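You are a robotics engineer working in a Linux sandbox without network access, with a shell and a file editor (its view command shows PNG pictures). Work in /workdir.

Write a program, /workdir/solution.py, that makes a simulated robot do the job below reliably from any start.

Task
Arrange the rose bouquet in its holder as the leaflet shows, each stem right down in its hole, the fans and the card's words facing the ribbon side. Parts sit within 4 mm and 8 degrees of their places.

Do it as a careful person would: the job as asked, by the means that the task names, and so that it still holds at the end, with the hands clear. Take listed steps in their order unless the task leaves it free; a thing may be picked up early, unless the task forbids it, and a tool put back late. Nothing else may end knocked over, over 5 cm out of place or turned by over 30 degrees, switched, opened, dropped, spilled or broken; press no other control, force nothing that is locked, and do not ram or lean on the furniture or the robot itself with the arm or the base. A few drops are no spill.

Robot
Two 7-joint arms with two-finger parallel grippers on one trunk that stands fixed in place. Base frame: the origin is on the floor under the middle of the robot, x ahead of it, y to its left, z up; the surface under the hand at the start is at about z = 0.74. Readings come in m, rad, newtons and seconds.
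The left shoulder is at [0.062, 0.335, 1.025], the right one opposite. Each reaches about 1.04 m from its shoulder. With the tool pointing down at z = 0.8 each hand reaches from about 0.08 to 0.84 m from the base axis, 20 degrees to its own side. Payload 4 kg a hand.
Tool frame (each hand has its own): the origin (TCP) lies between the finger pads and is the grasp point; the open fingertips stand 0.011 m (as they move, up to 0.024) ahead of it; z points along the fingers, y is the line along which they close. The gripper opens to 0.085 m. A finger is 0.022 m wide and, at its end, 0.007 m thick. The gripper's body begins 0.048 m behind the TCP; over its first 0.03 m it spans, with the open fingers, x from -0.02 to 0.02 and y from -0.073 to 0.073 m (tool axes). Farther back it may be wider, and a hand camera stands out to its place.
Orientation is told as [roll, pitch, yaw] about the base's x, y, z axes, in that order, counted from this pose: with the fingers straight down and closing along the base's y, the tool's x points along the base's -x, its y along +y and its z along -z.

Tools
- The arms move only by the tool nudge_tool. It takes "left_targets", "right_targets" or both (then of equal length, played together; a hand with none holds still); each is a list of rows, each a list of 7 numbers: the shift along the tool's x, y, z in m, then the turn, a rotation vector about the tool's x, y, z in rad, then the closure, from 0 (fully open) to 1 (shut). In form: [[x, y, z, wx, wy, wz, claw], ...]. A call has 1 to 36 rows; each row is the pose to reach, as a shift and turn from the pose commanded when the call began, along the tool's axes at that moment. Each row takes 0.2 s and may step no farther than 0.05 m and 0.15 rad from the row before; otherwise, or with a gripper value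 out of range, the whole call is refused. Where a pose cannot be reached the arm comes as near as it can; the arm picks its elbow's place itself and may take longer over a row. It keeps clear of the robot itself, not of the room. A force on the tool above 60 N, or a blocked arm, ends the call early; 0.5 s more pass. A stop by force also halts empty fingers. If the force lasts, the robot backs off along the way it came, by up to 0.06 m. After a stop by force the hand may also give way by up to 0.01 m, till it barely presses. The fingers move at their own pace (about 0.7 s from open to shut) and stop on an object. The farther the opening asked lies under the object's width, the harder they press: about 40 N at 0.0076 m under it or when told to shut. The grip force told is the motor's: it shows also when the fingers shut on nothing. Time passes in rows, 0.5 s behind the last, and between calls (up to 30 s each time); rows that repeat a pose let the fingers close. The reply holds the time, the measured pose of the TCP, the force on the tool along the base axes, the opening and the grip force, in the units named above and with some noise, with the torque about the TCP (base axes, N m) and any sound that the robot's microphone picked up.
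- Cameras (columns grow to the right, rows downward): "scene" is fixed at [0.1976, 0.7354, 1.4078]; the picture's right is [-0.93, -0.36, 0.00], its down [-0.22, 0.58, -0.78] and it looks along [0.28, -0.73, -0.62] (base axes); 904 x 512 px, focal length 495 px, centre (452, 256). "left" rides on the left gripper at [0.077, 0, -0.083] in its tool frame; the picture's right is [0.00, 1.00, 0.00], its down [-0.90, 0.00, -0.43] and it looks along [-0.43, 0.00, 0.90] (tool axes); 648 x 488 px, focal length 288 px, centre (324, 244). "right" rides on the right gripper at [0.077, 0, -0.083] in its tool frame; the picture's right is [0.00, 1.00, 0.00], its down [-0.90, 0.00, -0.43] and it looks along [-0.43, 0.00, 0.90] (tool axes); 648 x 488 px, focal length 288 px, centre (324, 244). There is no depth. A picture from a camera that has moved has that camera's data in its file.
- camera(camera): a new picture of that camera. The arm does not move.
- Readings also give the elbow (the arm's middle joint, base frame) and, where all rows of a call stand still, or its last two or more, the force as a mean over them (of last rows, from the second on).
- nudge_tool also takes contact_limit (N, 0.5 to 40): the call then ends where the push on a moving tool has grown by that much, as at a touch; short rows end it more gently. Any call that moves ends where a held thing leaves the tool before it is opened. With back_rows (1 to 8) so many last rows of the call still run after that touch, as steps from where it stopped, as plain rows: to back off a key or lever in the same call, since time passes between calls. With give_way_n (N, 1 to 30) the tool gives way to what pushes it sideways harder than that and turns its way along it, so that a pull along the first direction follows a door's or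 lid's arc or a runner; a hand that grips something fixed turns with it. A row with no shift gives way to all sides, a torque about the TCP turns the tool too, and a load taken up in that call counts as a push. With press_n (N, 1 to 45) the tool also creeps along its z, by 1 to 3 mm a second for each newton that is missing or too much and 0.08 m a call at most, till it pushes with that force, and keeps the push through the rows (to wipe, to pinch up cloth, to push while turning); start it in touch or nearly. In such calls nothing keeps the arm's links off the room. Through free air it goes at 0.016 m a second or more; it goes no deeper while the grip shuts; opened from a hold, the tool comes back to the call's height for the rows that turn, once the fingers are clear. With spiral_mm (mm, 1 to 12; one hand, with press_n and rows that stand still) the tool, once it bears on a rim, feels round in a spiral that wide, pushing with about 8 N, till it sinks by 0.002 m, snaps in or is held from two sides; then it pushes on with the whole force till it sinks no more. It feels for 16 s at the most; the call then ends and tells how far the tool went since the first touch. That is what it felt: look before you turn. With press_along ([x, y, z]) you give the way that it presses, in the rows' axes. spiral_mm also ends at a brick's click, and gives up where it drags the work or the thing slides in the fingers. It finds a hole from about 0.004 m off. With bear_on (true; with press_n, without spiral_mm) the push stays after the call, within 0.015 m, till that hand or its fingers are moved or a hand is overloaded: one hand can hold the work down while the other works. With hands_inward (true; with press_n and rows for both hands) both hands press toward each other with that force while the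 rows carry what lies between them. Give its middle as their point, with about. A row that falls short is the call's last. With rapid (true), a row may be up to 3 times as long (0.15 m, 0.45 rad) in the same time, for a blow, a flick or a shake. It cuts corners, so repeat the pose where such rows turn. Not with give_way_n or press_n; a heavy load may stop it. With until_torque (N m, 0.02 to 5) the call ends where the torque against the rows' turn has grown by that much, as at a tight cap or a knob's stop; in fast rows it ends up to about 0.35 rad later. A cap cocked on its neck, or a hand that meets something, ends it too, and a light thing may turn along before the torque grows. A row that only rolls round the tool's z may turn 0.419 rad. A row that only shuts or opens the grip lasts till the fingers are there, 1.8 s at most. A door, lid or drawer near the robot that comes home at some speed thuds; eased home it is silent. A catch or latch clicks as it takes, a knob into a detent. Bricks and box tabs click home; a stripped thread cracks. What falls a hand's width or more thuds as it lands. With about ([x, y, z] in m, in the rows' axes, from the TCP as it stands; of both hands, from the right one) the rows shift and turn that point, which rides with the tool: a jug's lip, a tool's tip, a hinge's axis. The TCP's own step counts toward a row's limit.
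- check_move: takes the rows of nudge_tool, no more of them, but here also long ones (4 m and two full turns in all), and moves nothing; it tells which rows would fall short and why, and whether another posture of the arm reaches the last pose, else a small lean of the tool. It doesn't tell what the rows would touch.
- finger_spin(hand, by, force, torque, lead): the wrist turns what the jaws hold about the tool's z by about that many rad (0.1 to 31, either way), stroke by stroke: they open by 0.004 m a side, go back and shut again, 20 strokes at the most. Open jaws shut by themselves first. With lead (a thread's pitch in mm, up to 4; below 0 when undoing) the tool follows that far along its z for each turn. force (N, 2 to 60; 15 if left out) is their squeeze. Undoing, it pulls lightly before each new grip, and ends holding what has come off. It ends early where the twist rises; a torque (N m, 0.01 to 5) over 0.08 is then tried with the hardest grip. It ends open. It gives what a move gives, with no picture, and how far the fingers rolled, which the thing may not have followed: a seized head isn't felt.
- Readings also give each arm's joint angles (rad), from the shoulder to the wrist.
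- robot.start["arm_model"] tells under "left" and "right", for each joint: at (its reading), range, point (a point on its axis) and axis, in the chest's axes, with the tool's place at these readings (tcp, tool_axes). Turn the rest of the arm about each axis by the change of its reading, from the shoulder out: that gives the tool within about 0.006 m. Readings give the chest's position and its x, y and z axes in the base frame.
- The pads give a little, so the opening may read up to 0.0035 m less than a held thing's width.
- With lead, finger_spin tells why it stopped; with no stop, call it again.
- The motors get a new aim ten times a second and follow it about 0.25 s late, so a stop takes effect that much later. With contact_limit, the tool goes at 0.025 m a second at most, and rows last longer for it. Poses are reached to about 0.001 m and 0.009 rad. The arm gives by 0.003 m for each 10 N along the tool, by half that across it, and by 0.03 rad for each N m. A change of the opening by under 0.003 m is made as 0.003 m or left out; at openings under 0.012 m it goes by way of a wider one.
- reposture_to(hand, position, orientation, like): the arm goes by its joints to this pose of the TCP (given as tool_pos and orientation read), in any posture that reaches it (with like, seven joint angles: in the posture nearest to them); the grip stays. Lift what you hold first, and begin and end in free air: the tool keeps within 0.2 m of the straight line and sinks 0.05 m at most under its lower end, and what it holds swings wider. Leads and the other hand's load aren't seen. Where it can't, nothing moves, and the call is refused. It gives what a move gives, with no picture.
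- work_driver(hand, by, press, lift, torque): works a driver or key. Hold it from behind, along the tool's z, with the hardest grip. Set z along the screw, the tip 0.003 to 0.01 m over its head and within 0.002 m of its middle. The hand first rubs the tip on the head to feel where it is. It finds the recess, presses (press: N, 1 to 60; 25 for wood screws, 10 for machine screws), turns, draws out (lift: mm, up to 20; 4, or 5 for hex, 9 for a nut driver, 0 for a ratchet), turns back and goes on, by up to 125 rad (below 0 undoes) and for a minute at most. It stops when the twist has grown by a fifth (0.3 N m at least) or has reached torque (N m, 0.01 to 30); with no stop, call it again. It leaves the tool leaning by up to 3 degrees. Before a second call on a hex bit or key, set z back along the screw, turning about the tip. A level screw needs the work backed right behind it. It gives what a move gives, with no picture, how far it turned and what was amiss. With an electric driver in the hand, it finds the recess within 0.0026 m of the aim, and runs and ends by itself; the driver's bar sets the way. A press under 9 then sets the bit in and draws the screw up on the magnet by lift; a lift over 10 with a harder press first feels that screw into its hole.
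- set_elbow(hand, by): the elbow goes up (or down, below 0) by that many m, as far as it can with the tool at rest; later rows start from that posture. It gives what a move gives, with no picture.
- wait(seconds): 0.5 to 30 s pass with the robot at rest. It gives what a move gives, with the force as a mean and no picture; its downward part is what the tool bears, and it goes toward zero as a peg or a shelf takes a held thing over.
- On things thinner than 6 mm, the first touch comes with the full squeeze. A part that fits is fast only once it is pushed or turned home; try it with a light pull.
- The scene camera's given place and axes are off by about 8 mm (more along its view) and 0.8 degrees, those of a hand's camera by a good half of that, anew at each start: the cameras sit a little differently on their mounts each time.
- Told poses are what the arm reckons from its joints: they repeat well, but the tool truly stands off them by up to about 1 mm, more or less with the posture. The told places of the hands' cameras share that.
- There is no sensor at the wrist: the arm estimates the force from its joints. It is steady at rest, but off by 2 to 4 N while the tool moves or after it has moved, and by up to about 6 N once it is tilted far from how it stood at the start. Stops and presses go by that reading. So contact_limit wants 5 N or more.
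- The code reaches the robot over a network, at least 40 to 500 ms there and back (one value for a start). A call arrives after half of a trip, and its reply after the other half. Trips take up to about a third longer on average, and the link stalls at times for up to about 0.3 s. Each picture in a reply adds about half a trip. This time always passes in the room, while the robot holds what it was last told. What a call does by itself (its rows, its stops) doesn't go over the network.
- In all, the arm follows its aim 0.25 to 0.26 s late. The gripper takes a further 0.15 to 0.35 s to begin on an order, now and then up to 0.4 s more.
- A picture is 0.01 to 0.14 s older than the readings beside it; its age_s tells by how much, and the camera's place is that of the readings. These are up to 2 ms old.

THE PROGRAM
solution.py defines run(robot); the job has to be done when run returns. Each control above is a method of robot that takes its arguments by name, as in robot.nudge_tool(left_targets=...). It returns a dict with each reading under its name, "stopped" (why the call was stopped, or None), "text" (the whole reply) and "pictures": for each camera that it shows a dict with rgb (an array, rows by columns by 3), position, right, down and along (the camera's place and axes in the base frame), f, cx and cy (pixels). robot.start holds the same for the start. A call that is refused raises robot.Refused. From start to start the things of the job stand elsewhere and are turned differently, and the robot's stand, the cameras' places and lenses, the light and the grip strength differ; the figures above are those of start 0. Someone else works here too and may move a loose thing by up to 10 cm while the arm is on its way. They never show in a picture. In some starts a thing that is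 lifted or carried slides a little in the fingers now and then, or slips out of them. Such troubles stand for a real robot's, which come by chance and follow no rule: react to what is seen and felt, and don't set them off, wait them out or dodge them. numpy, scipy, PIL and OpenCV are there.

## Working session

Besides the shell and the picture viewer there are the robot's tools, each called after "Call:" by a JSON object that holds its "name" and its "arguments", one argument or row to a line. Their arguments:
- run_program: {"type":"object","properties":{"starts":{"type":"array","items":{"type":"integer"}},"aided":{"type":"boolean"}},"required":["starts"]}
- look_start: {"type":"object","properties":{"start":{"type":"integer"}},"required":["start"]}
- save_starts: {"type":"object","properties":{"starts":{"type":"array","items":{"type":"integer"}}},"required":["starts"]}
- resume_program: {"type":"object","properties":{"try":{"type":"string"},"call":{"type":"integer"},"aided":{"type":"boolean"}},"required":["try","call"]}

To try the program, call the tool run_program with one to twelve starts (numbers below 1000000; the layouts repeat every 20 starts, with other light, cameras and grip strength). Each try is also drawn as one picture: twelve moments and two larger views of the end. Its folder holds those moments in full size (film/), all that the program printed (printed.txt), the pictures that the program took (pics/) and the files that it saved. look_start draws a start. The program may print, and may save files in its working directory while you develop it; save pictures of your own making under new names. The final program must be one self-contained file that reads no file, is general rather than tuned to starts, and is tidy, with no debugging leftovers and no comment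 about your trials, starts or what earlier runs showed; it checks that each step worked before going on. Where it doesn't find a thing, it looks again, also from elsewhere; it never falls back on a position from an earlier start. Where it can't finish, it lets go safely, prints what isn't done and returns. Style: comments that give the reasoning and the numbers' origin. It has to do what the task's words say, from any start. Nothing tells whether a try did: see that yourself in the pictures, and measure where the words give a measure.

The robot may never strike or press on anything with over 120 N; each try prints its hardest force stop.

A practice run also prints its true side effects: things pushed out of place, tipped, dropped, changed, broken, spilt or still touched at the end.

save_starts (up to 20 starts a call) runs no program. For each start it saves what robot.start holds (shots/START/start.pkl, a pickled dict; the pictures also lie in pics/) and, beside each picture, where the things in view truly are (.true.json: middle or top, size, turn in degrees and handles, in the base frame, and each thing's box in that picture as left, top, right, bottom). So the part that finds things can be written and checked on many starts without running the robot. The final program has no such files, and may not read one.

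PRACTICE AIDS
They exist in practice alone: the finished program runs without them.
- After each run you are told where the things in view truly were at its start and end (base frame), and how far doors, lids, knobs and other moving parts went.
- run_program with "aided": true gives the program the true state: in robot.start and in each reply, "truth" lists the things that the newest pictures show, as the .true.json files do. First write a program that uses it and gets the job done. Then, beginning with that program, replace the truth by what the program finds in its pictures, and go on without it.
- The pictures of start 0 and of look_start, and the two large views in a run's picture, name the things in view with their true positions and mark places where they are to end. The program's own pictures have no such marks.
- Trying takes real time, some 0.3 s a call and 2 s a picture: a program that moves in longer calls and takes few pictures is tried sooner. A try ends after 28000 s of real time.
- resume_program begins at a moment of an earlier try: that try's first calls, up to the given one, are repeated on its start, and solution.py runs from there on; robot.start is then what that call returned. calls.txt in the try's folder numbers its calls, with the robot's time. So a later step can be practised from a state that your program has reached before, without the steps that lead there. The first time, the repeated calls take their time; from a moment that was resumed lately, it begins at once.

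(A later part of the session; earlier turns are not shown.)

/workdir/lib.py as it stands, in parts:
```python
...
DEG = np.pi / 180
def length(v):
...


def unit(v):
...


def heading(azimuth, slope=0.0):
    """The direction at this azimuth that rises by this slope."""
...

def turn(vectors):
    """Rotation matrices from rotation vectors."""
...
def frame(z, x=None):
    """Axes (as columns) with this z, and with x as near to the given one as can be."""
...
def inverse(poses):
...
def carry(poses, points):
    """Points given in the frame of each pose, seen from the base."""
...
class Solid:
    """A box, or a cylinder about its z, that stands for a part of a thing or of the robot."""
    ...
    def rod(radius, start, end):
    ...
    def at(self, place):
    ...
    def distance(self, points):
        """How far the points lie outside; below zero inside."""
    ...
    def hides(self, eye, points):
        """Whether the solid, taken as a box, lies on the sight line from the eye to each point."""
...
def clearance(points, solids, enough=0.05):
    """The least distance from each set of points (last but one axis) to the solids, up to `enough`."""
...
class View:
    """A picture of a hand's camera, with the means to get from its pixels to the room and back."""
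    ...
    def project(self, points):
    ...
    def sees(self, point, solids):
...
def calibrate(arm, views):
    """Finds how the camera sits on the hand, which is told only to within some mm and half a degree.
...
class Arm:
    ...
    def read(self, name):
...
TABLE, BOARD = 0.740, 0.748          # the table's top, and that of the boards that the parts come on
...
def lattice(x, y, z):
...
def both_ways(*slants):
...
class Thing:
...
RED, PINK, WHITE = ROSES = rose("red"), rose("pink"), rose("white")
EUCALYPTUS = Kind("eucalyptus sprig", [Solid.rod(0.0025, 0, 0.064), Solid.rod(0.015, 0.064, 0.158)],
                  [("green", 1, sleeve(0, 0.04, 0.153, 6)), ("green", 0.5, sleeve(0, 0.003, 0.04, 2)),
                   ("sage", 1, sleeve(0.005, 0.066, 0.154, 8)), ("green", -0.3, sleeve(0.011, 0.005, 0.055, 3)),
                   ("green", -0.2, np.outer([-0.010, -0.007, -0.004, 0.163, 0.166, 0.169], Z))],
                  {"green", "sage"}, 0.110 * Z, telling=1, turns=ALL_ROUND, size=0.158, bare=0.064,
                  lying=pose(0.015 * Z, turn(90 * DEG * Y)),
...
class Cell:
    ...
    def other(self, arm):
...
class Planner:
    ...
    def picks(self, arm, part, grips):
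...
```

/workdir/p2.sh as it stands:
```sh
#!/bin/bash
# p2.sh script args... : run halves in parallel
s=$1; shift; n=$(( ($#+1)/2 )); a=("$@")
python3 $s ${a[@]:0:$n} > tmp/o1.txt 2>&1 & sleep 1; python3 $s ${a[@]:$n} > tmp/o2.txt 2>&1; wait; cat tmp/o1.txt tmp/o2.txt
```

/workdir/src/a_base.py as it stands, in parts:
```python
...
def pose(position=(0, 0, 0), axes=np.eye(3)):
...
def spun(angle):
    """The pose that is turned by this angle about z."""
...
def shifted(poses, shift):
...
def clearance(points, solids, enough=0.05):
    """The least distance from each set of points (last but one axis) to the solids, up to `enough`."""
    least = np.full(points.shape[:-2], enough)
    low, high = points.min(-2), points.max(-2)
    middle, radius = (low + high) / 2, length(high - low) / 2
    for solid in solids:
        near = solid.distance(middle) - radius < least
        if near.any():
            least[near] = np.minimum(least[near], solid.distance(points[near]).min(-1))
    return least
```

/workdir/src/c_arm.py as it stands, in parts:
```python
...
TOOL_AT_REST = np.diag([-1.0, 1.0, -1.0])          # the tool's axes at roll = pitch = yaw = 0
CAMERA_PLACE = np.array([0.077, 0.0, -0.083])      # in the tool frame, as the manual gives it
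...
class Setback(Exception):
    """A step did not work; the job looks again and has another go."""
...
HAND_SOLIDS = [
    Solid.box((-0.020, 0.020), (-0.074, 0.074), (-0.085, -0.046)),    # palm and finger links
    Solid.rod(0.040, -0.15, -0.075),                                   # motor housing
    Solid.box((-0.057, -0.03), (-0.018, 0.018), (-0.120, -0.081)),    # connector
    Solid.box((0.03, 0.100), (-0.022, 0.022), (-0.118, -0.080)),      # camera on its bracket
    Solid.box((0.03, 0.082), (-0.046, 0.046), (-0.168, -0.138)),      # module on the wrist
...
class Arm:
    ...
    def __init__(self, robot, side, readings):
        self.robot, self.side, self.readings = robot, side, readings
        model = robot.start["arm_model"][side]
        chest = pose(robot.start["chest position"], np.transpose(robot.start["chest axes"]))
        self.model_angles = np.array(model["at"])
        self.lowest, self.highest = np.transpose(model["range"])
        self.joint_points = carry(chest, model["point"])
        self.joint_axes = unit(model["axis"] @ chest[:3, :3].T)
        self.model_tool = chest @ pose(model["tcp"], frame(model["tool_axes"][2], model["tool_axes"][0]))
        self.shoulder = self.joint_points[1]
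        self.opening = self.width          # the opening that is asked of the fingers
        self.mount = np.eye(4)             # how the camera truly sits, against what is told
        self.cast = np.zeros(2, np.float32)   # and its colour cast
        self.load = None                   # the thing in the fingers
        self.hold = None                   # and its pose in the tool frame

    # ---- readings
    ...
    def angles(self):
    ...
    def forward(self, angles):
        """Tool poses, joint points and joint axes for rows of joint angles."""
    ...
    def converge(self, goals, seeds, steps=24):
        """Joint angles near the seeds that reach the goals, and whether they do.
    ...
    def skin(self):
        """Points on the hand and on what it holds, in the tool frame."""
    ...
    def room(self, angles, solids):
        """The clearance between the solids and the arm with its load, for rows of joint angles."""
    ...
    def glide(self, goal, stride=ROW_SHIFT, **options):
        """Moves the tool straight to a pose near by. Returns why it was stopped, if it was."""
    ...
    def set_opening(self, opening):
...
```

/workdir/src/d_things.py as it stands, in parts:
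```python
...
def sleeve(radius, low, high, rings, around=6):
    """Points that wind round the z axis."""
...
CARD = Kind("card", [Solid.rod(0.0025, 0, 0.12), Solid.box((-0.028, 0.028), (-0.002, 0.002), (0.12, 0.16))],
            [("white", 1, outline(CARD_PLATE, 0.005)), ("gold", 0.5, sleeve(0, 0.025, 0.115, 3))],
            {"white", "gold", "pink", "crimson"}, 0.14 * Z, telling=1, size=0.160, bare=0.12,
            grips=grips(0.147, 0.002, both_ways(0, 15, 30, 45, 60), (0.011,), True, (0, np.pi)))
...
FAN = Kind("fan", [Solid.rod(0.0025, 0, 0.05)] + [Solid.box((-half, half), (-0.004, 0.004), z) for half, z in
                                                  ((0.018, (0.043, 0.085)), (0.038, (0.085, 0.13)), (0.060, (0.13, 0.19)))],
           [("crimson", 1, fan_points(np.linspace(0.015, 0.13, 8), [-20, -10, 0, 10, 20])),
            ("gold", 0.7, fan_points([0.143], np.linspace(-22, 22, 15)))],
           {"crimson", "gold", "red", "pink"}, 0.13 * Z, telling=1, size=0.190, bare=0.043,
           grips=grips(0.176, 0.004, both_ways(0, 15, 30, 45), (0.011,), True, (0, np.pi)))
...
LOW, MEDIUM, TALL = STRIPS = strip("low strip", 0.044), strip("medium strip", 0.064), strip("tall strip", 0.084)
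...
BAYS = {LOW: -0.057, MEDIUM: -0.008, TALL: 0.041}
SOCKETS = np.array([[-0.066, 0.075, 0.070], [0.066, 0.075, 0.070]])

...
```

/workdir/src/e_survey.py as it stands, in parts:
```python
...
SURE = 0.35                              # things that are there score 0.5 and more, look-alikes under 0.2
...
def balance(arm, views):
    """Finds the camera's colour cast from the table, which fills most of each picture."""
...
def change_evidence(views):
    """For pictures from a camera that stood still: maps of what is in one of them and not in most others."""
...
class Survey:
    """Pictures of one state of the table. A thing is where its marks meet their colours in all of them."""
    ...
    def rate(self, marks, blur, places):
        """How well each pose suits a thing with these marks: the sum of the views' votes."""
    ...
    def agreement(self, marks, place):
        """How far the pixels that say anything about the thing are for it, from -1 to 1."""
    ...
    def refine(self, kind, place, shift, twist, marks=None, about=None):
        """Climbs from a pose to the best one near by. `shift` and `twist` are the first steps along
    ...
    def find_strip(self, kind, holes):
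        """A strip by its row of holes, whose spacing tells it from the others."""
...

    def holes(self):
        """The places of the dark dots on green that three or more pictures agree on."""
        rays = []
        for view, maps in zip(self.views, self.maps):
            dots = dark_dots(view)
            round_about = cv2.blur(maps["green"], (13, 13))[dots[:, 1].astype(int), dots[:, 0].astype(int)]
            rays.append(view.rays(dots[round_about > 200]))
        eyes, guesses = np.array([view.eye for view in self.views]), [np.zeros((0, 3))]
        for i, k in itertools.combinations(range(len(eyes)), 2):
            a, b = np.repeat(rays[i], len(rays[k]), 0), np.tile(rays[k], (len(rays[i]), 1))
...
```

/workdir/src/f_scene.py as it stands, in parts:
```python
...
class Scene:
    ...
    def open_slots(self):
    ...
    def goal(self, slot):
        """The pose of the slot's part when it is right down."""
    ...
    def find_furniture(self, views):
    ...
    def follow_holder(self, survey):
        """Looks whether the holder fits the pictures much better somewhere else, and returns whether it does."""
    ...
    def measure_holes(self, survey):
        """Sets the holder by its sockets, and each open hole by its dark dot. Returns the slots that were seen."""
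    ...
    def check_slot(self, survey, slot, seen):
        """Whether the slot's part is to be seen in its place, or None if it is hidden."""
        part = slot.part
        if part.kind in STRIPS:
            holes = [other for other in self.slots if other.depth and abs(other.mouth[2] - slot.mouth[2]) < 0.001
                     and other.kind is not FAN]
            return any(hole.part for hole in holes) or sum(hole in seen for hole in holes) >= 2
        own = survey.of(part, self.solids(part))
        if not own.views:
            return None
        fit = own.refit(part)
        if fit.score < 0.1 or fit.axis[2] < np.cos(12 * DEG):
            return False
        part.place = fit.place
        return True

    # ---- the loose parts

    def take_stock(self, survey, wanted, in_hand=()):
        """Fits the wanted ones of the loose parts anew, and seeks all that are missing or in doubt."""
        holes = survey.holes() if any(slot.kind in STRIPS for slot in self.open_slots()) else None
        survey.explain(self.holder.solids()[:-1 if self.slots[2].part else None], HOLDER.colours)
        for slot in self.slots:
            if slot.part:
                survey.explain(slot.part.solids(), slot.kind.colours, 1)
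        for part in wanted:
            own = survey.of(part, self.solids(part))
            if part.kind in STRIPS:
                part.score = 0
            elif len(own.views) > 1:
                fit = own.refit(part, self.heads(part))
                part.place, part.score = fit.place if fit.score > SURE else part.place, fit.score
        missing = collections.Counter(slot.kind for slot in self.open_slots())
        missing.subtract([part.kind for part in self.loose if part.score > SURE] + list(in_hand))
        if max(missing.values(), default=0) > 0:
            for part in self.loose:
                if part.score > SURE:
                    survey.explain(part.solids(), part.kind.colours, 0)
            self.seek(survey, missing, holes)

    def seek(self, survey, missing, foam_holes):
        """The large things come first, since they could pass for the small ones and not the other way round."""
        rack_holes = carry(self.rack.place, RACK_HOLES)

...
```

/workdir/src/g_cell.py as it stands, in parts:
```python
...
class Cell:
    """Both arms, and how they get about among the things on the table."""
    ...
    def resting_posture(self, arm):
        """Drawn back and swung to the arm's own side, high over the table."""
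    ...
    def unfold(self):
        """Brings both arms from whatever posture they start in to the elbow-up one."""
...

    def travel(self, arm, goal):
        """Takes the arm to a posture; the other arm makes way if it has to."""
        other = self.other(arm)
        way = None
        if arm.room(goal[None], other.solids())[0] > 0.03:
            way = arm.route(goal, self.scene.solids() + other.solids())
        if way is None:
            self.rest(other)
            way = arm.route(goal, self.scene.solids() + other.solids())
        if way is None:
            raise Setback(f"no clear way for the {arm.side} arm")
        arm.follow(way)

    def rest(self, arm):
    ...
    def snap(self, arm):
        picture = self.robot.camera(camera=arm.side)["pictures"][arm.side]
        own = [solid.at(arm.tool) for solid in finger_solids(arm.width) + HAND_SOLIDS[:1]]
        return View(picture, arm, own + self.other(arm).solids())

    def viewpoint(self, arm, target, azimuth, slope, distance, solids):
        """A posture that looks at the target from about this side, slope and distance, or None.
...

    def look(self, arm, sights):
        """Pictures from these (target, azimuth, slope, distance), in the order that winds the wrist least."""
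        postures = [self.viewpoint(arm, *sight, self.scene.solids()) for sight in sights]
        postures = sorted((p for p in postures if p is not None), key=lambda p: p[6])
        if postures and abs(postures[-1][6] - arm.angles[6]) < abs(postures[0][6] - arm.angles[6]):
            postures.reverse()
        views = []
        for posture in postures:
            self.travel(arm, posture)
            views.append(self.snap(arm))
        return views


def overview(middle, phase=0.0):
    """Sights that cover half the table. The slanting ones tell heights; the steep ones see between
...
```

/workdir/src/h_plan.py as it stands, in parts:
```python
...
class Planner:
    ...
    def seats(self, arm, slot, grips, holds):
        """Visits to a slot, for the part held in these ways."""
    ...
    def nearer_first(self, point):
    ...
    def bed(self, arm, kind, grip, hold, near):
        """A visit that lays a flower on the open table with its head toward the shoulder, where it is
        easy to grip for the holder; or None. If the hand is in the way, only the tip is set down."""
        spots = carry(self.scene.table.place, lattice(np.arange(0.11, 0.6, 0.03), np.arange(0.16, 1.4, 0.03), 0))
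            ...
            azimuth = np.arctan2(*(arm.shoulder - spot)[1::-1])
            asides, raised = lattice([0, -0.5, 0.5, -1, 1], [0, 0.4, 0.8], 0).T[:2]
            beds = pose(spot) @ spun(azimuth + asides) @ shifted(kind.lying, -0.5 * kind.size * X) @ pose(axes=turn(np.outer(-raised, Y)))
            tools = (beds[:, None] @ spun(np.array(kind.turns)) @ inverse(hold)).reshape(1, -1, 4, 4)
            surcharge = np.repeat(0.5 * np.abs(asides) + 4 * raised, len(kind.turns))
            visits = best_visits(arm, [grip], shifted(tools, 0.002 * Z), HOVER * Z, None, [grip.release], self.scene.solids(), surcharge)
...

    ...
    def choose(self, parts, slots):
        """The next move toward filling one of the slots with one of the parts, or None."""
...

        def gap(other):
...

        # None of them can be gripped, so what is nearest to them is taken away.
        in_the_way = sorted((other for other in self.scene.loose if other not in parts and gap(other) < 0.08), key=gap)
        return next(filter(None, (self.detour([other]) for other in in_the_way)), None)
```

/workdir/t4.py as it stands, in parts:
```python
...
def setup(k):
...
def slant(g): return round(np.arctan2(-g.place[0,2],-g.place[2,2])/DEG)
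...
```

```bash
cd /workdir; sed -i 's/least = np.full(points.shape\[:-2\], enough)/least = np.full(points.shape[:-2], float(enough))/' src/a_base.py; cat > t6.py <<'EOF'
from t4 import *
cell,sc=setup(20); pl=Planner(cell); sc.loose=[]; arm=cell.right
for kind in (RED,EUCALYPTUS):
  for spot in ([0.5,-0.55,TABLE],[0.42,-0.6,TABLE],[0.62,-0.55,TABLE]):
    spot=np.array(spot); az=np.arctan2(*(arm.shoulder-spot)[1::-1]); print(kind.name,spot)
    for a in (-2,-1.5,-1,-0.5,0,0.5,1,1.5,2):
        part=Thing(kind,pose(spot)@spun(az+a)@shifted(kind.lying,-0.5*kind.size*X))
        p=pl.picks(arm,part,[g for g in kind.grips if g.final])
        print('  ',a,[(slant(g),round(g.cost,1),round(float(v.cost),1)) for g,v in sorted(p.items(),key=lambda i:i[0].cost+i[1].cost)[:5]])
EOF
python3 t6.py
```

```text
red rose [ 0.5  -0.55  0.74]
   -2 [(-30, 0.6, 0.1), (40, 0.8, 0.1), (-40, 0.8, 0.1), (30, 0.6, 0.4), (50, 1.0, 0.1)]
   -1.5 [(-30, 0.6, 0.1), (-15, 0.3, 0.5), (40, 0.8, 0.1), (-40, 0.8, 0.1), (50, 1.0, 0.1)]
   -1 [(-30, 0.6, 0.2), (-40, 0.8, 0.2), (50, 1.0, 0.1), (-30, 1.0, 0.2), (-50, 1.0, 0.2)]
   -0.5 [(-60, 1.6, 0.1), (40, 1.6, 0.2), (60, 1.6, 0.2), (-15, 1.1, 0.7), (40, 1.2, 0.7)]
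   0 [(60, 1.6, 1.1), (60, 2.0, 0.8), (-60, 1.2, 1.6), (60, 1.2, 1.7), (-60, 2.0, 0.9)]
   0.5 [(30, 1.4, 0.2), (-60, 1.6, 0.1), (40, 1.6, 0.2), (60, 1.6, 0.2), (-15, 1.1, 0.7)]
   1 [(-30, 0.6, 0.2), (40, 0.8, 0.1), (-40, 0.8, 0.1), (30, 0.6, 0.4), (50, 1.0, 0.1)]
   1.5 [(40, 0.8, 0.1), (-40, 0.8, 0.1), (50, 1.0, 0.1), (-50, 1.0, 0.1), (60, 1.2, 0.1)]
   2 [(50, 1.0, 0.1), (-50, 1.0, 0.1), (60, 1.2, 0.0), (-60, 1.2, 0.1), (50, 1.4, 0.1)]
red rose [ 0.42 -0.6   0.74]
   -2 [(-30, 0.6, 0.1), (40, 0.8, 0.1), (-40, 0.8, 0.1), (30, 0.6, 0.4), (50, 1.0, 0.1)]
   -1.5 [(-15, 0.3, 0.1), (-30, 0.6, 0.1), (-15, 0.7, 0.1), (40, 0.8, 0.1), (-40, 0.8, 0.1)]
   -1 [(40, 0.8, 0.1), (-40, 0.8, 0.2), (-15, 0.3, 0.7), (30, 0.6, 0.4), (30, 1.0, 0.1)]
   -0.5 [(30, 1.4, 0.2), (40, 1.6, 0.2), (60, 1.6, 0.2), (-60, 1.6, 0.2), (-40, 1.6, 0.2)]
   0 [(60, 2.0, 0.8), (-60, 2.0, 0.9), (60, 1.2, 1.8), (-60, 1.2, 1.8), (60, 1.6, 1.4)]
   0.5 [(40, 1.6, 0.2), (-40, 1.6, 0.2), (60, 1.6, 0.2), (-60, 1.6, 0.3), (40, 1.2, 0.7)]
   1 [(40, 0.8, 0.1), (-15, 0.3, 0.7), (30, 0.6, 0.4), (-40, 0.8, 0.2), (30, 1.0, 0.1)]
   1.5 [(40, 0.8, 0.1), (-40, 0.8, 0.1), (50, 1.0, 0.1), (-50, 1.0, 0.1), (60, 1.2, 0.1)]
   2 [(50, 1.0, 0.1), (-50, 1.0, 0.1), (60, 1.2, 0.0), (-60, 1.2, 0.1), (50, 1.4, 0.1)]
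red rose [ 0.62 -0.55  0.74]
   -2 [(50, 1.0, 0.2), (60, 1.2, 0.0), (-50, 1.0, 0.3), (-60, 1.2, 0.1), (60, 1.6, 0.0)]
   -1.5 [(-30, 0.6, 0.1), (40, 0.8, 0.1), (-40, 0.8, 0.1), (30, 0.6, 0.4), (50, 1.0, 0.1)]
   -1 [(-30, 0.6, 0.2), (-40, 0.8, 0.1), (40, 0.8, 0.2), (50, 1.0, 0.1), (-50, 1.0, 0.1)]
   -0.5 [(-15, 0.3, 0.6), (-30, 0.6, 0.6), (-15, 0.7, 0.6), (60, 1.2, 0.3), (40, 0.8, 0.7)]
   0 [(-30, 0.6, 0.5), (-30, 1.0, 0.5), (-60, 1.2, 0.6), (-30, 1.4, 0.5), (60, 1.6, 0.4)]
   0.5 [(-15, 0.3, 0.6), (-15, 0.7, 0.6), (60, 1.2, 0.3), (40, 0.8, 0.7), (-60, 1.2, 0.3)]
   1 [(-15, 0.3, 0.2), (-30, 0.6, 0.1), (-15, 0.7, 0.2), (40, 0.8, 0.1), (-40, 0.8, 0.1)]
   1.5 [(40, 0.8, 0.1), (-40, 0.8, 0.1), (50, 1.0, 0.1), (-50, 1.0, 0.1), (60, 1.2, 0.1)]
   2 [(50, 1.0, 0.2), (-50, 1.0, 0.2), (60, 1.2, 0.0), (-60, 1.2, 0.1), (50, 1.4, 0.2)]
eucalyptus sprig [ 0.5  -0.55  0.74]
   -2 [(50, 1.4, 0.1), (-50, 1.4, 0.2), (60, 1.6, 0.1), (-60, 1.6, 0.1), (50, 1.8, 0.1)]
   -1.5 [(-40, 1.2, 0.4), (-50, 1.4, 0.2), (60, 1.6, 0.1), (-60, 1.6, 0.1), (-40, 1.6, 0.1)]
   -1 [(-50, 1.4, 0.2), (60, 1.6, 0.1), (-60, 1.6, 0.1), (-50, 1.8, 0.2), (60, 2.0, 0.1)]
   -0.5 [(60, 1.6, 0.9), (60, 2.0, 0.7), (-60, 2.0, 0.8), (-50, 1.8, 1.5)]
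   0 []
   0.5 [(60, 1.6, 1.0), (60, 2.0, 0.7), (-60, 2.0, 0.9), (50, 1.8, 1.5), (-60, 1.6, 2.4)]
   1 [(50, 1.4, 0.2), (-40, 1.2, 0.4), (-50, 1.4, 0.2), (60, 1.6, 0.1), (-60, 1.6, 0.1)]
   1.5 [(60, 1.6, 0.1), (-60, 1.6, 0.1), (60, 2.0, 0.1), (-60, 2.0, 0.1), (50, 1.8, 1.4)]
   2 [(60, 1.6, 0.2), (-60, 1.6, 0.2), (60, 2.0, 0.4), (-60, 2.0, 0.5)]
eucalyptus sprig [ 0.42 -0.6   0.74]
   -2 [(50, 1.4, 0.1), (-40, 1.2, 0.4), (-50, 1.4, 0.2), (60, 1.6, 0.1), (-60, 1.6, 0.1)]
   -1.5 [(-30, 1.0, 0.5), (50, 1.4, 0.2), (-30, 1.4, 0.2), (-40, 1.2, 0.4), (-50, 1.4, 0.2)]
   -1 [(50, 1.4, 0.2), (-50, 1.4, 0.2), (60, 1.6, 0.1), (-60, 1.6, 0.2), (50, 1.8, 0.1)]
   -0.5 [(60, 2.0, 0.7), (-60, 2.0, 0.8), (50, 1.8, 1.5), (-50, 1.8, 1.5)]
   0 []
   0.5 [(60, 2.0, 0.7), (-60, 2.0, 1.0), (50, 1.8, 1.5)]
   1 [(40, 1.2, 0.4), (30, 1.4, 0.2), (50, 1.4, 0.2), (-50, 1.4, 0.2), (60, 1.6, 0.1)]
   1.5 [(60, 1.6, 0.1), (-60, 1.6, 0.1), (60, 2.0, 0.1), (-60, 2.0, 0.1), (50, 1.8, 1.4)]
   2 []
eucalyptus sprig [ 0.62 -0.55  0.74]
   -2 [(60, 2.0, 0.7), (-60, 2.0, 0.7)]
   -1.5 [(50, 1.4, 0.2), (-40, 1.2, 0.4), (-50, 1.4, 0.2), (60, 1.6, 0.1), (-60, 1.6, 0.1)]
   -1 [(-50, 1.4, 0.2), (60, 1.6, 0.1), (-60, 1.6, 0.1), (-50, 1.8, 0.1), (60, 2.0, 0.1)]
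   -0.5 [(-40, 1.2, 0.8), (-50, 1.8, 0.3), (-40, 1.6, 0.6), (60, 1.6, 1.0), (-60, 2.0, 0.7)]
   0 [(-50, 1.4, 0.9), (-50, 1.8, 0.8), (50, 1.8, 2.0), (-60, 1.6, 2.3), (60, 2.0, 1.9)]
   0.5 [(50, 1.4, 0.4), (-30, 1.0, 1.0), (-30, 1.4, 0.6), (-40, 1.2, 0.8), (50, 1.8, 0.3)]
   1 [(-30, 1.0, 0.5), (-30, 1.4, 0.2), (50, 1.4, 0.2), (-40, 1.2, 0.4), (-50, 1.4, 0.2)]
   1.5 [(60, 1.6, 0.1), (-60, 1.6, 0.1), (60, 2.0, 0.1), (-60, 2.0, 0.1), (50, 1.8, 1.4)]
   2 [(60, 2.0, 1.9), (-60, 2.0, 2.0)]
```

```bash
cd /workdir; python3 - <<'EOF'
s=open('src/h_plan.py').read()
s=s.replace('''        """A visit that lays a flower on the open table with its head toward the shoulder, where it is
        easy to grip for the holder; or None. If the hand is in the way, only the tip is set down."""''','''        """A visit that lays a flower on the open table, or None. The wrist comes at its head best if
        that points 70 degrees beside the shoulder. If the hand is in the way, only the tip is set down."""''')
s=s.replace("lattice([0, -0.5, 0.5, -1, 1], [0, 0.4, 0.8], 0).T[:2]","lattice(np.multiply(both_ways(45, 70, 95), DEG), [0, 0.4, 0.8], 0).T[:2]")
s=s.replace("np.repeat(0.5 * np.abs(asides) + 4 * raised, len(kind.turns))","np.repeat(2 * np.abs(np.abs(asides) - 70 * DEG) + 4 * raised, len(kind.turns))")
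s=s.replace("if other not in parts and gap(other) < 0.08), key=gap)","if other not in parts and other.laid < 2 and gap(other) < 0.08), key=gap)")
open('src/h_plan.py','w').write(s)
EOF
./p2.sh t4.py $(seq 10 29)
```

```text
10 re14_R60:2.6 re15_R-60:2.7 ~re16_sR-77:3.1 re16_R-40:1.3 eu6_R-50:2.5 37
11 ~re14_sR103:3.3 ~re16_sR-77:4.3 ~re15_R-75:3.0 ~eu7_R-90:2.6 ~eu6_R-90:2.8 eu6_R-30:2.1 eu7_R-60:3.3 48
12 ~pi14_R90:2.7 ~re15_R-75:2.9 ~re13_sR-120:4.8 re13_R50:1.5 ~eu5_R115:2.5 ~eu6_R-90:2.6 eu5_L-50:3.2 eu6_R-60:4.1 MISS 44
13 ~pi15_R-90:2.9 ~pi15_R-75:5.0 wh16_R-30:1.7 ~wh14_sR-90:3.0 ~wh14_R-75:5.0 wh14_R15:1.4 ~eu6_R-90:2.9 ~eu6_R-90:5.0 eu6_R-40:2.1 36
14 ~pi16_R90:3.8 pi16_R-40:1.3 ~wh13_sR77:4.5 wh13_R-30:1.7 ~re14_R-90:2.5 re14_R-40:1.3 ~re15_sR-90:3.1 re15_R-40:1.3 ~eu6_R-90:2.6 ~eu7_R90:3.0 eu7_R-60:2.3 ~eu6_R-90:5.0 eu6_R-40:2.1 38
15 ~pi16_R-110:2.8 pi16_R40:2.7 re15_R50:1.6 re14_R40:1.8 ~wh10_R-110:2.6 wh10_R-30:1.9 ~wh13_sR77:4.1 wh13_R-30:1.8 ~re12_sR77:4.4 ~~eu6_sR-90:3.0 ~~eu7_R90:3.0 **re11[(0,0,30),(0,0,25)] eu7_R-60:2.3 eu6_R-50:2.6 42
16 **ta2[(0,0,59),(0,0,70)] ~~wh13_R-75:3.9 ~pi12_R90:3.6 pi12_R40:1.3 wh13_R-40:1.9 wh15_R30:2.0 re16_R40:2.5 ~re14_sR77:4.3 ~eu6_R90:4.3 eu6_R-30:2.1 33
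17 pi13_R60:2.1 ~re12_R-90:2.7 re12_R-30:1.2 ~re11_sR77:3.1 re11_R-30:1.6 ~re14_sR-90:3.5 MISS ~eu6_R90:2.9 eu6_R50:2.2 MISS 34
18 lo0L-15:1.3 ~pi14_R-75:3.0 pi14_R-50:2.9 ~wh13_sR60:3.6 wh13_R-15:1.4 MISS ~eu6_R-90:2.8 ~eu7_R-90:2.8 ~eu6_R-90:5.0 eu6_R-50:2.1 ~eu7_R-90:5.0 ~eu7_R-90:7.5 eu7_R-50:2.1 39
19 pi14_L-40:2.6 ~~re15_R110:5.1 ~wh16_R-75:3.5 wh16_R-30:1.8 **wh13[(0,0,14),(0,0,13)] re15_R-30:1.2 ~eu7_R90:2.5 eu7_R60:2.3 34
20 ~re15_R-90:2.6 MISS ~re14_R-90:3.4 ~re13_sR-120:3.7 re13_R-60:2.0 ~eu6_sR90:3.1 ~eu6_R-90:5.0 eu6_R30:2.0 37
21 pi11_R40:1.7 wh13_R-50:2.6 wh14_R50:2.3 ~wh16_sR103:3.0 wh16_R-30:1.6 re15_R-15:1.3 ~~eu6_sR-90:3.2 ~re12_sR90:3.0 eu6_R-40:2.1 ~eu7_R90:2.5 eu7_R30:2.0 fa3L-45:1.6 34
22 pi12_R60:1.8 ~~re15_R50:4.3 **wh13[(0,0,13),(0,0,14)] re15_R-40:1.3 ~re14_sR77:3.4 re14_R-40:1.7 ~eu6_R90:3.0 ~eu5_R115:3.0 eu5_R-60:2.2 ~eu6_R-90:5.0 eu6_R15:1.8 MISS 37
23 ~pi12_R-90:2.5 pi12_R-40:1.3 wh15_R-15:1.5 ~wh14_sR77:3.6 wh14_R30:1.6 ~re16_sR-90:3.1 ~re13_R90:4.4 ~eu6_R90:2.9 eu6_R-50:2.1 ~eu7_R90:2.9 eu7_R50:2.2 fa4L15:1.3 34
24 ~pi13_R-110:4.8 pi13_R-50:2.2 wh16_R40:1.8 ~wh12_R90:2.5 wh12_R-40:3.6 re14_R60:3.4 ~re15_sR77:3.5 eu6_R-60:2.8 35
25 pi16_L50:2.3 ~re14_sR-120:3.5 re14_R60:2.3 ~eu6_R90:3.2 eu6_R50:2.2 29
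26 ~pi16_R-110:3.2 pi16_R-30:1.7 wh15_R40:1.9 ~wh12_sR77:3.4 wh12_R-15:1.4 re13_R-40:1.3 ~re14_sR-77:3.1 ~eu7_R-90:3.1 eu7_R-40:2.1 ~eu6_R90:3.4 eu6_R-30:2.1 fa4R30:1.4 35
27 ta2L15:1.2 ~pi16_R90:5.3 pi16_R-50:1.5 ~~wh12R-40:3.4 ~pi15_sR77:3.7 wh12_R-15:1.4 ~re14_R90:3.0 re14_R-50:1.5 ~~eu7_R90:3.2 ~~eu6_R115:2.5 **re13[(0,8,32),(0,12,30)] eu7_R-30:2.0 eu6_R60:3.4 41
28 ~pi16_R-110:2.9 pi16_R-40:2.5 ~wh14_R-75:3.2 wh14_R-40:3.5 ~~eu6R-40:3.4 ~re15_sR120:3.6 re15_R40:2.0 eu6_R60:2.3 40
29 ~pi13_sR90:3.1 pi13_R-40:2.1 ~~wh10R-40:3.3 **pi14[(0,0,25),(0,0,23)] ~re16_R-90:2.5 re16_L-30:2.4 ~wh15_R-90:2.7 wh15_L-30:2.1 ~re12_sR-103:3.1 re12_R-50:1.5 ~re11_sR-120:4.5 re11_R50:1.5 ~eu6_R90:2.7 eu6_R60:2.3 41
```

```bash
cd /workdir; cat > src/i_hands.py <<'EOF'


# ----------------------------------------------------------------------------------------------
# Handling one part
# ----------------------------------------------------------------------------------------------

TOUCH = 6.0            # N: the force reading wanders by up to 4 N while the arm moves
CREEP = 0.0012         # per row: a stop comes 0.25 s late, and each further mm pushes with 3 N more
FINGER_NOISE = 0.0008  # of the opening that is read


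def ring(radius, count):
    return [radius * heading(2 * np.pi * n / count) for n in range(count)]


class Hands:
    def __init__(self, cell, planner):
        self.cell, self.scene, self.planner = cell, cell.scene, planner

    def check_load(self, arm):
        """Empty fingers close to the opening that is asked of them."""
        if arm.width < arm.opening + FINGER_NOISE:
            part, arm.load = arm.load, None
            raise Setback(f"the {part.kind.name} slipped out of the {arm.side} hand")

    def feel(self, arm, goal, last=0.012):
        """Goes straight to a pose, slowly over the last stretch, and stops at a touch. Returns how far short it ends."""
        way = arm.tool[:3, 3] - goal[:3, 3]
        stopped = length(way) > last + 0.002 and arm.glide(shifted(goal, last * unit(way)), 0.004, contact_limit=TOUCH)
        stopped = stopped or arm.glide(goal, 1.5 * CREEP, contact_limit=TOUCH)
        return length(arm.tool[:3, 3] - goal[:3, 3]) if stopped else 0.0

    def pick(self, plan):
        arm, part, grip, visit = plan.arm, plan.part, plan.grip, plan.pick
        arm.set_opening(grip.opening)
        self.cell.travel(arm, visit.posture)
        arm.glide(shifted(visit.tool, visit.way_in))
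        if not self.scene.still_there(part, self.cell.snap(arm)):
            part.score = 0
            raise Setback(f"the {part.kind.name} is no longer where it was seen")
        part.score = 0         # whatever happens from here on may shift it
        short = self.feel(arm, visit.tool)
        if short < 0.004:
            arm.glide(shifted(arm.tool, unit(visit.way_in) * 0.001 * (short > 0)))
            arm.set_opening(grip.squeeze)
        if short >= 0.004 or not max(grip.squeeze + FINGER_NOISE, 0.7 * grip.width - 0.001) < arm.width < grip.width + 0.004:
            fault = "the fingers met something on their way to" if short >= 0.004 else f"the fingers shut to {arm.width * 1000:.0f} mm on"
            arm.set_opening(grip.opening)
            arm.glide(shifted(arm.tool, visit.way_in), 0.01)
            self.planner.failures.append(visit.tool)
            raise Setback(f"{fault} the {part.kind.name}")
        self.scene.loose.remove(part)
        arm.load, arm.grip, arm.hold = part, grip, inverse(grip.place)
        arm.glide(shifted(arm.tool, visit.way_out), 0.005)
        self.check_load(arm)

    def gauge(self, arm):
        """Measures how the stem sits in the fingers.

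        The other hand's camera stands still while the wrist spins in quarter turns, so its own error
        cancels. The hand steps aside each time: the stem is what differs between the pictures.
        """
        kind, watcher = arm.load.kind, self.cell.other(arm)
        tools, posture, lookout = self.planner.station(arm, watcher)
        self.cell.travel(arm, posture)
        self.cell.travel(watcher, lookout, make_way=False)
        views = []
        for tool in tools:
            arm.glide(tool)
            self.check_load(arm)
            view = self.cell.snap(watcher)
            view.told = inverse(arm.tool) @ view.told
            views.append(view)
        found = Survey(views, change_evidence(views)).find_held(kind, arm.hold, arm.grip)
        if found.score < SURE:
            raise Setback(f"the stem of the {kind.name} is not to be seen in the hand")
        arm.hold = found.place

    def let_go(self, arm, visit):
        part = arm.load
        part.place, arm.load = arm.tool @ arm.hold, None
        arm.set_opening(arm.grip.release)
        arm.glide(shifted(arm.tool, visit.way_out), 0.006)
        return part

    def seat(self, arm, slot):
        """Sets the load into its slot. Where it meets the rim, it is lifted and tried a little aside:
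        sliding it over the foam would turn it in the fingers."""
        visit = self.planner.seats(arm, slot, [arm.grip], [arm.hold]).get(arm.grip)
        if not visit:
            raise Setback(f"the {slot.name} can't be set in as it is held")
        self.cell.travel(arm, visit.posture)
        self.check_load(arm)
        depth = slot.depth or STRIP_DEPTHS[slot.kind]
        asides = [0 * Z] + (ring(0.0025, 6) + ring(0.0045, 10) if slot.depth else ring(0.0015, 6))
        for number, aside in enumerate(asides):
            down = shifted(visit.tool, aside)
            over = shifted(down, (depth + 0.007) * Z)
            if number:
                arm.glide(shifted(arm.tool, (over - arm.tool)[2, 3] * Z), 0.004)
            elif self.feel(arm, over, 0) > 0.005:
                break
            arm.glide(over)
            self.check_load(arm)
            if arm.glide(shifted(down, (depth - 0.012) * Z), CREEP, contact_limit=TOUCH):
                continue
            bottom = arm.glide(shifted(down, -0.007 * Z), 1.5 * CREEP, contact_limit=TOUCH + 2)
            self.check_load(arm)
            if not bottom or (arm.tool - down)[2, 3] > 0.005:
                break
            arm.glide(shifted(arm.tool, 0.001 * Z))
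            slot.part = self.let_go(arm, visit)
            slot.part.place, slot.part.standing = self.scene.goal(slot), True
            return
        arm.glide(shifted(visit.tool, visit.way_in), 0.005)
        raise Setback(f"the {slot.name} did not go down")

    def lay_down(self, arm, near):
        kind = arm.load.kind
        visit = self.planner.bed(arm, kind, arm.grip, arm.hold, near)
        if not visit:
            raise Setback(f"no place to lay the {kind.name} down")
        self.cell.travel(arm, visit.posture)
        self.check_load(arm)
        self.feel(arm, shifted(visit.tool, -0.002 * Z), 0.02)
        part = self.let_go(arm, visit)
        self.scene.loose.append(replace(part, standing=False, score=1.0, laid=part.laid + 1))
EOF
cat > src/j_job.py <<'EOF'


# ----------------------------------------------------------------------------------------------
# The job
# ----------------------------------------------------------------------------------------------

MOST_SETBACKS = 25


class Job:
    def __init__(self, robot):
        self.cell = Cell(robot)
        self.scene, self.planner = self.cell.scene, Planner(self.cell)
        self.hands = Hands(self.cell, self.planner)
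        self.surveys = 0
        self.inspector = None      # the arm that has measured the holder since it was last touched

    def survey_table(self):
        """Pictures of the whole table, from other sides each time."""
        views, phase = [], 0.2 + 0.4 * self.surveys
        self.surveys += 1
        for arm, middle in ((self.cell.right, [0.49, -0.28, 0.78]), (self.cell.left, [0.46, 0.24, 0.78])):
            own = self.cell.look(arm, overview(np.array(middle), phase))
            if not self.scene.holder:
                calibrate(arm, own)
                balance(arm, own)
            views += own
        if not self.scene.holder:
            self.scene.find_furniture(views)
        self.scene.take_stock(self.scene.survey(views), self.scene.loose)

    def inspect(self, arm, slot):
        """Measures the holder with the camera of the arm that will fill it, and checks what is in it."""
        for _ in range(3):
            target = carry(self.scene.holder.place, slot.mouth * [0.6, 0.5, 1])
            survey = Survey(self.cell.look(arm, self.cell.round_about(arm, target, 73 * DEG, 0.24, 3)))
            if not self.scene.follow_holder(survey):
                break
        seen = self.scene.measure_holes(survey)
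        self.inspector = arm
        for filled in self.scene.slots:
            if filled.part and self.scene.check_slot(survey, filled, seen) is False:
                filled.part = None
                raise Setback(f"the {filled.name} is not in its place")

    def look_closely(self, arm, part):
        count, slope = (3, 62 * DEG) if part.standing or part.kind in STRIPS else (4, 58 * DEG)
        target = carry(part.place, part.kind.middle * (1 if part.standing else 0.7))
        views = self.cell.look(arm, self.cell.round_about(arm, target, slope, 0.25, count))
        near = [other for other in self.scene.loose if length(other.middle - part.middle) < 0.12]
        self.scene.take_stock(self.scene.survey(views), near)
        return [other for other in self.scene.loose if other.score > SURE and length(other.middle - part.middle) < 0.12]

    def next_plan(self):
        """A plan whose part, and whose slot, the acting arm has just seen for itself."""
        seen = {}
        for _ in range(8):
            slots = [slot for slot in self.scene.open_slots() if slot.step == self.scene.open_slots()[0].step]
            parts = [part for part in self.scene.loose if any(slot.kind is part.kind for slot in slots)]
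            doubted = [part for part in parts if part.score <= SURE and part not in seen]
            parts = [part for part in parts if part.score > SURE]
            plan = None if doubted else self.planner.choose([part for part in parts if seen.get(part)] or parts, slots)
            if doubted:
                arm = self.planner.nearer_first(doubted[0].middle)[0]
                seen = {doubted[0]: None, **dict.fromkeys(self.look_closely(arm, doubted[0]), arm)}
            elif not plan:
                self.survey_table()
                raise Setback(f"no part for the {slots[0].name} " + ("can be gripped" if parts else "is to be seen"))
            elif plan.slot and self.inspector is not plan.arm:
                self.inspect(plan.arm, plan.slot)
                seen = dict.fromkeys(self.look_closely(plan.arm, plan.part), plan.arm)
            elif seen.get(plan.part) is not plan.arm:
                seen = dict.fromkeys(self.look_closely(plan.arm, plan.part), plan.arm)
            else:
                return plan
        raise Setback("the parts don't look the same from one look to the next")

    def move_part(self):
        plan = self.next_plan()
        arm, origin = plan.arm, plan.part.middle
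        self.hands.pick(plan)
        if not plan.slot:
            self.hands.lay_down(arm, origin)
            return
        for attempt in range(3):
            try:
                if plan.slot.depth:
                    self.hands.gauge(arm)
                self.inspector = None
                self.hands.seat(arm, plan.slot)
                return
            except Setback as setback:
                if not arm.load:
                    raise
                print(setback)
                self.inspect(arm, plan.slot)
        self.hands.lay_down(arm, origin)

    def do(self):
        self.cell.unfold()
        setbacks = 0
        while self.scene.open_slots() and setbacks < MOST_SETBACKS:
            try:
                if not self.scene.holder:
                    self.survey_table()
                self.move_part()
            except Setback as setback:
                print(setback)
                setbacks += 1
        for arm in (self.cell.left, self.cell.right):
            self.cell.rest(arm)
        for slot in self.scene.open_slots():
            print(f"Not done: the {slot.name}")


def run(robot):
    Job(robot).do()
EOF
python3 - <<'EOF'
s=open('src/c_arm.py').read()
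s=s.replace('''        self.hold = None                   # and its pose in the tool frame
''','''        self.grip = None                   # the way it was gripped
        self.hold = None                   # and its pose in the tool frame
''')
open('src/c_arm.py','w').write(s)

s=open('src/d_things.py').read()
s=s.replace('''SOCKETS = np.array''','''STRIP_DEPTHS = {LOW: 0.037, MEDIUM: 0.050, TALL: 0.064}      # how far the rim rises beside each bay
SOCKETS = np.array''')
open('src/d_things.py','w').write(s)

s=open('src/g_cell.py').read()
s=s.replace('''    def travel(self, arm, goal):
''','''    def travel(self, arm, goal, make_way=True):
''').replace('''        if way is None:
            self.rest(other)''','''        if way is None and make_way:
            self.rest(other)''').replace("if arm.room(goal[None], other.solids())[0] > 0.03:","if arm.room(goal[None], other.solids())[0] > 0.03 or not make_way:")
s=s.replace('''        return View(picture, arm, own + self.other(arm).solids())
''','''        own += arm.load.solids(arm.tool @ arm.hold) if arm.load else []
        return View(picture, arm, own + self.other(arm).solids())
''')
s=s.replace('''    def look(self, arm, sights):
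''','''    def round_about(self, arm, target, slope, distance, count):
        """Sights from all sides of the target, turned so that the least is in their way."""
        solids = [solid for solid in self.scene.solids() if solid.distance(target) > 0.01]
        facing = np.arctan2(*(arm.shoulder - target)[1::-1])
        rings = [facing + (share + np.arange(count)) * 2 * np.pi / count for share in (0, 0.5, 0.25, 0.75)]
        azimuths = min(rings, key=lambda ring: sum(any(solid.hides(target + distance * heading(azimuth, slope), target)
                                                       for solid in solids) for azimuth in ring))
        return [(target, azimuth, slope, distance) for azimuth in azimuths]

    def look(self, arm, sights):
''')
open('src/g_cell.py','w').write(s)

s=open('src/f_scene.py').read()
s=s.replace('''    # ---- the loose parts

''','''    # ---- the loose parts

    def still_there(self, part, view):
        """Whether one picture from close by shows the part where it is thought to be."""
        return Survey([view]).agreement(part.kind.marks[:1], part.place) > 0

''')
s=s.replace('''        for part in wanted:
''','''        for part in list(wanted):
''')
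s=s.replace('''            self.seek(survey, missing, holes)
''','''            self.seek(survey, missing, holes)
        for part in self.loose:
            if part.kind is CARD and survey.words_in_front(part.place) < 0:
                part.place = part.place @ spun(np.pi)
''')
s=s.replace('''            if part.kind in STRIPS:
                part.score = 0
            elif''','''            if part.kind in STRIPS:
                fit = survey.find_strip(part.kind, holes)
                if fit or len(own.views) > 1:
                    part.place, part.score = (fit.place, fit.score) if fit else (part.place, 0)
            elif''')
open('src/f_scene.py','w').write(s)

s=open('src/e_survey.py').read()
s=s.replace('''    def holes(self):
''','''    def words_in_front(self, card):
        """Above zero if the card's words are on the side that this pose takes for its front, below
        zero if they are on the other. They vary the brightness by a tenth and more; its back is blank."""
        points, vote = carry(card, lattice(np.linspace(-0.018, 0.018, 24), 0, np.linspace(0.129, 0.151, 14))), 0
        for view in self.views:
            facing = unit(points.mean(0) - view.eye) @ card[:3, 1]
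            if abs(facing) > 0.25 and view.sees(points.mean(0), []):
                grey = cv2.remap(view.rgb[..., 1], view.project(points[None].astype(np.float32)), None, cv2.INTER_LINEAR)
                vote += facing * np.clip(grey.std() / (grey.mean() + 1) - 0.05, -0.04, 0.04)
        return vote

    def find_held(self, kind, hold, grip):
        """The pose of a held part from its bare stem, in maps of change. It can only have pivoted in the grip."""
        seen = min(kind.bare - 0.006, 0.08)
        marks = [("change", 1, sleeve(0, 0.005, seen, 6)), ("change", -0.6, sleeve(0.006, 0.002, seen - 0.005, 6)),
                 ("change", 0.2, sleeve(0, 0.001, 0.006, 1)), ("change", -0.2, sleeve(0, -0.006, -0.001, 1))]
        pivot = (grip.place[2, 3] + grip.place[2, 2] * 0.01) * Z
        twists = turn(lattice(np.arange(-12, 13, 1.5), np.arange(-45, 46, 1.5), 0) * DEG)
        places = pose(carry(hold, pivot), twists) @ shifted(hold, -carry(hold, pivot))
        best = places[np.argmax(self.rate(marks[:2], 2, places))]
        slides = best @ pose(np.outer(np.arange(-0.02, 0.02, 0.002), Z))
        best = slides[np.argmax(self.rate(marks, 1, slides))]
        for shift, twist in ((0.0015, 0.03), (0.0005, 0.01)):
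            best = self.refine(kind, best, shift, twist, marks, seen / 2 * Z).place
        # The stem tells nothing of the turn about itself; the pads set that.
        place = pose(best[:3, 3], frame(best[:3, 2], hold[:3, 0]))
        return Thing(kind, place, self.agreement(marks[:1], place))

    def holes(self):
''')
open('src/e_survey.py','w').write(s)

s=open('src/h_plan.py').read()
s+='''
    def station(self, arm, watcher):
        """Where to show the load to the other hand's camera: four tool poses a quarter turn apart, the
        posture for the first of them, and the watcher's posture."""
        kind, side, solids = arm.load.kind, np.sign(arm.shoulder[1]), self.scene.solids()
        load = np.vstack([solid.skin(0.02) for solid in arm.load.solids(arm.hold)])
        swept = [Solid.rod(length(load[:, :2]).max() + 0.02, 0, load[:, 2].max()), Solid.rod(0.09, -0.08, 0.02), Solid.rod(0.125, -0.17, -0.08)]
        swept_skin = np.vstack([solid.skin(0.03) for solid in swept])
        spots = pose(lattice(np.arange(0.38, 0.56, 0.04), side * np.arange(0.1, 0.45, 0.05), np.arange(0.92, 1.2, 0.02)), TOOL_AT_REST)
        spots = spots[clearance(carry(spots, swept_skin), solids, 0.03) > 0.02]
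        costs = 2 * spots[:, 2, 3] + length(spots[:, :2, 3] - [0.46, 0.24 * side])
        for spot in spots[np.argsort(costs)[::7][:12]]:
            target = carry(spot, carry(arm.hold, kind.bare / 2 * Z)[2] * Z)
            azimuth = np.arctan2(*(watcher.shoulder + 0.2 * X - target)[1::-1])
            blocked = solids + [solid.at(spot) for solid in swept + HAND_SOLIDS[-1:]]
            lookout = self.cell.viewpoint(watcher, target, azimuth, 12 * DEG, 0.25, blocked)
            if lookout is None:
                continue
            # Seen end on, a slanting stem would hide behind its head: it is shown at 45 degrees to the sight line.
            eye = carry(watcher.forward(lookout)[0][0], CAMERA_PLACE)
            sight = unit((eye - target) * [1, 1, 0])
            places = shifted(spot, np.outer([-0.024, -0.008, 0.008, 0.024], np.cross(Z, sight)))
            postures, reached = arm.converge(places, self.cell.resting_posture(arm), 30)
            postures[:, 6] = np.sign(arm.angles[6] or 1) * np.array([3, 1, -1, -3]) * np.pi / 4
            facing = arm.forward(postures[0])[0][0, :3, 0]
            offset = np.arctan2(np.cross(sight, facing)[2], sight @ facing) % (np.pi / 2) - np.pi / 4
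            postures[:, 6] += np.clip(offset, -0.4, 0.4) * -np.sign(arm.forward(postures[0])[2][0, 6, 2])
            tools = arm.forward(postures)[0]
            if (length(tools[:, :3, 3] - places[:, :3, 3]) < 0.002).all():
                return tools, postures[0], lookout
        raise Setback(f"no place to look at the {kind.name} in the hand")
'''
s=s.replace("postures, reached = arm.converge(places, self.cell.resting_posture(arm), 30)","postures = arm.converge(places, self.cell.resting_posture(arm), 30)[0]")
open('src/h_plan.py','w').write(s)
EOF
cat > t6.py <<'EOF'
from t4 import *
for k in (20,25):
  cell,sc=setup(k); pl=Planner(cell)
  for kind,arm,sl in ((RED,cell.right,0),(RED,cell.right,50),(EUCALYPTUS,cell.right,-60),(CARD,cell.right,0),(FAN,cell.left,0),(RED,cell.left,50)):
    g=[g for g in kind.grips if slant(g)==sl][0]; arm.load,arm.grip,arm.hold=Thing(kind,np.eye(4)),g,inverse(g.place); t0=time.time()
    tools,q,lo=pl.station(arm,cell.other(arm)); w=cell.other(arm); wt=w.forward(lo)[0][0]; eye=carry(wt,CAMERA_PLACE)
    s=unit((eye-tools[:,:3,3].mean(0))*[1,1,0])
    print(kind.name,sl,tools[0,:3,3],q.round(2),'eye',eye,lo.round(2),np.round(np.arctan2(np.cross(s,tools[:,:3,0])[:,2],tools[:,:3,0]@s)/DEG),round(time.time()-t0,1)); arm.load=None
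EOF
python3 t6.py
```

```text
red rose 0 [ 0.4825 -0.1917  0.92  ] [ 0.31  0.45 -0.01  1.71  0.01  0.98  2.39] eye [0.375  0.0293 0.8924] [ 0.28  0.77 -0.01  2.21 -2.01  1.15 -0.98] [  45.  -45. -135.  135.] 0.2
red rose 50 [ 0.484  -0.1987  0.96  ] [ 0.29  0.4  -0.01  1.64  0.    1.1   2.11] eye [0.4466 0.0442 0.958 ] [ 0.1   0.58 -0.25  2.01 -1.57  0.93 -0.62] [  45.  -44. -134.  137.] 0.2
eucalyptus sprig -60 [ 0.443  -0.1932  0.98  ] [ 0.33  0.3  -0.01  1.72  0.    1.12  2.3 ] eye [0.3368 0.0814 0.9741] [ 0.14  0.5  -0.01  2.3  -1.73  1.15 -1.19] [  45.  -45. -135.  135.] 0.3
card 0 [ 0.4822 -0.1409  0.98  ] [ 0.41  0.42 -0.01  1.54  0.    1.18  2.32] eye [0.3675 0.0764 0.9315] [ 0.15  0.64 -0.01  2.28 -1.89  1.14 -1.05] [  45.  -45. -135.  135.] 0.3
fan 0 [0.4372 0.2577 1.06  ] [ 0.18  0.19 -0.    1.61  0.    1.35  2.5 ] eye [0.3815 0.0184 0.944 ] [ 0.39  0.65 -0.01  2.11 -2.    1.03 -1.19] [ -45.   45.  134. -136.] 0.3
red rose 50 [0.436  0.2013 0.94  ] [ 0.32  0.33 -0.01  1.83  0.    0.99  2.08] eye [ 0.4465 -0.0442  0.938 ] [ 0.06  0.63 -0.3   2.02 -1.6   0.9  -0.54] [ -45.   46.  136. -133.] 0.2
red rose 0 [ 0.4439 -0.3518  0.92  ] [-0.07  0.33 -0.01  1.9   0.    0.91  2.34] eye [ 0.4383 -0.1061  0.8924] [ 0.55  0.8  -0.05  1.78 -1.77  0.93 -0.59] [  45.  -45. -135.  135.] 0.3
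red rose 50 [ 0.444  -0.2509  0.96  ] [ 0.19  0.29 -0.01  1.81  0.    1.04  2.12] eye [ 0.4292 -0.0056  0.958 ] [ 0.39  0.58 -0.01  1.96 -1.62  1.04 -0.66] [  45.  -44. -134.  137.] 0.2
eucalyptus sprig -60 [ 0.4035 -0.2453  0.98  ] [ 0.23  0.18 -0.01  1.88  0.    1.08  2.31] eye [0.3225 0.0378 0.9741] [ 0.46  0.33 -0.01  2.42 -2.05  0.95 -0.38] [  45.  -45. -135.  135.] 0.3
card 0 [ 0.4831 -0.3434  0.96  ] [-0.04  0.36 -0.    1.71  0.    1.07  2.67] eye [ 0.3924 -0.115   0.9115] [ 0.89  0.72 -0.1   2.18  0.18 -0.98 -2.29] [  45.  -46. -136.  133.] 0.4
fan 0 [0.4373 0.2579 1.04  ] [ 0.18  0.2  -0.    1.66  0.    1.29  2.5 ] eye [0.3801 0.0189 0.924 ] [ 0.39  0.7  -0.01  2.13 -2.04  1.06 -1.12] [ -45.   45.  134. -136.] 0.3
red rose 50 [0.436  0.2508 0.92  ] [ 0.2   0.33 -0.01  1.9   0.    0.91  2.18] eye [0.452  0.0056 0.918 ] [ 0.3   0.69 -0.12  1.95 -1.71  0.95 -0.53] [ -45.   45.  136. -134.] 0.2
```

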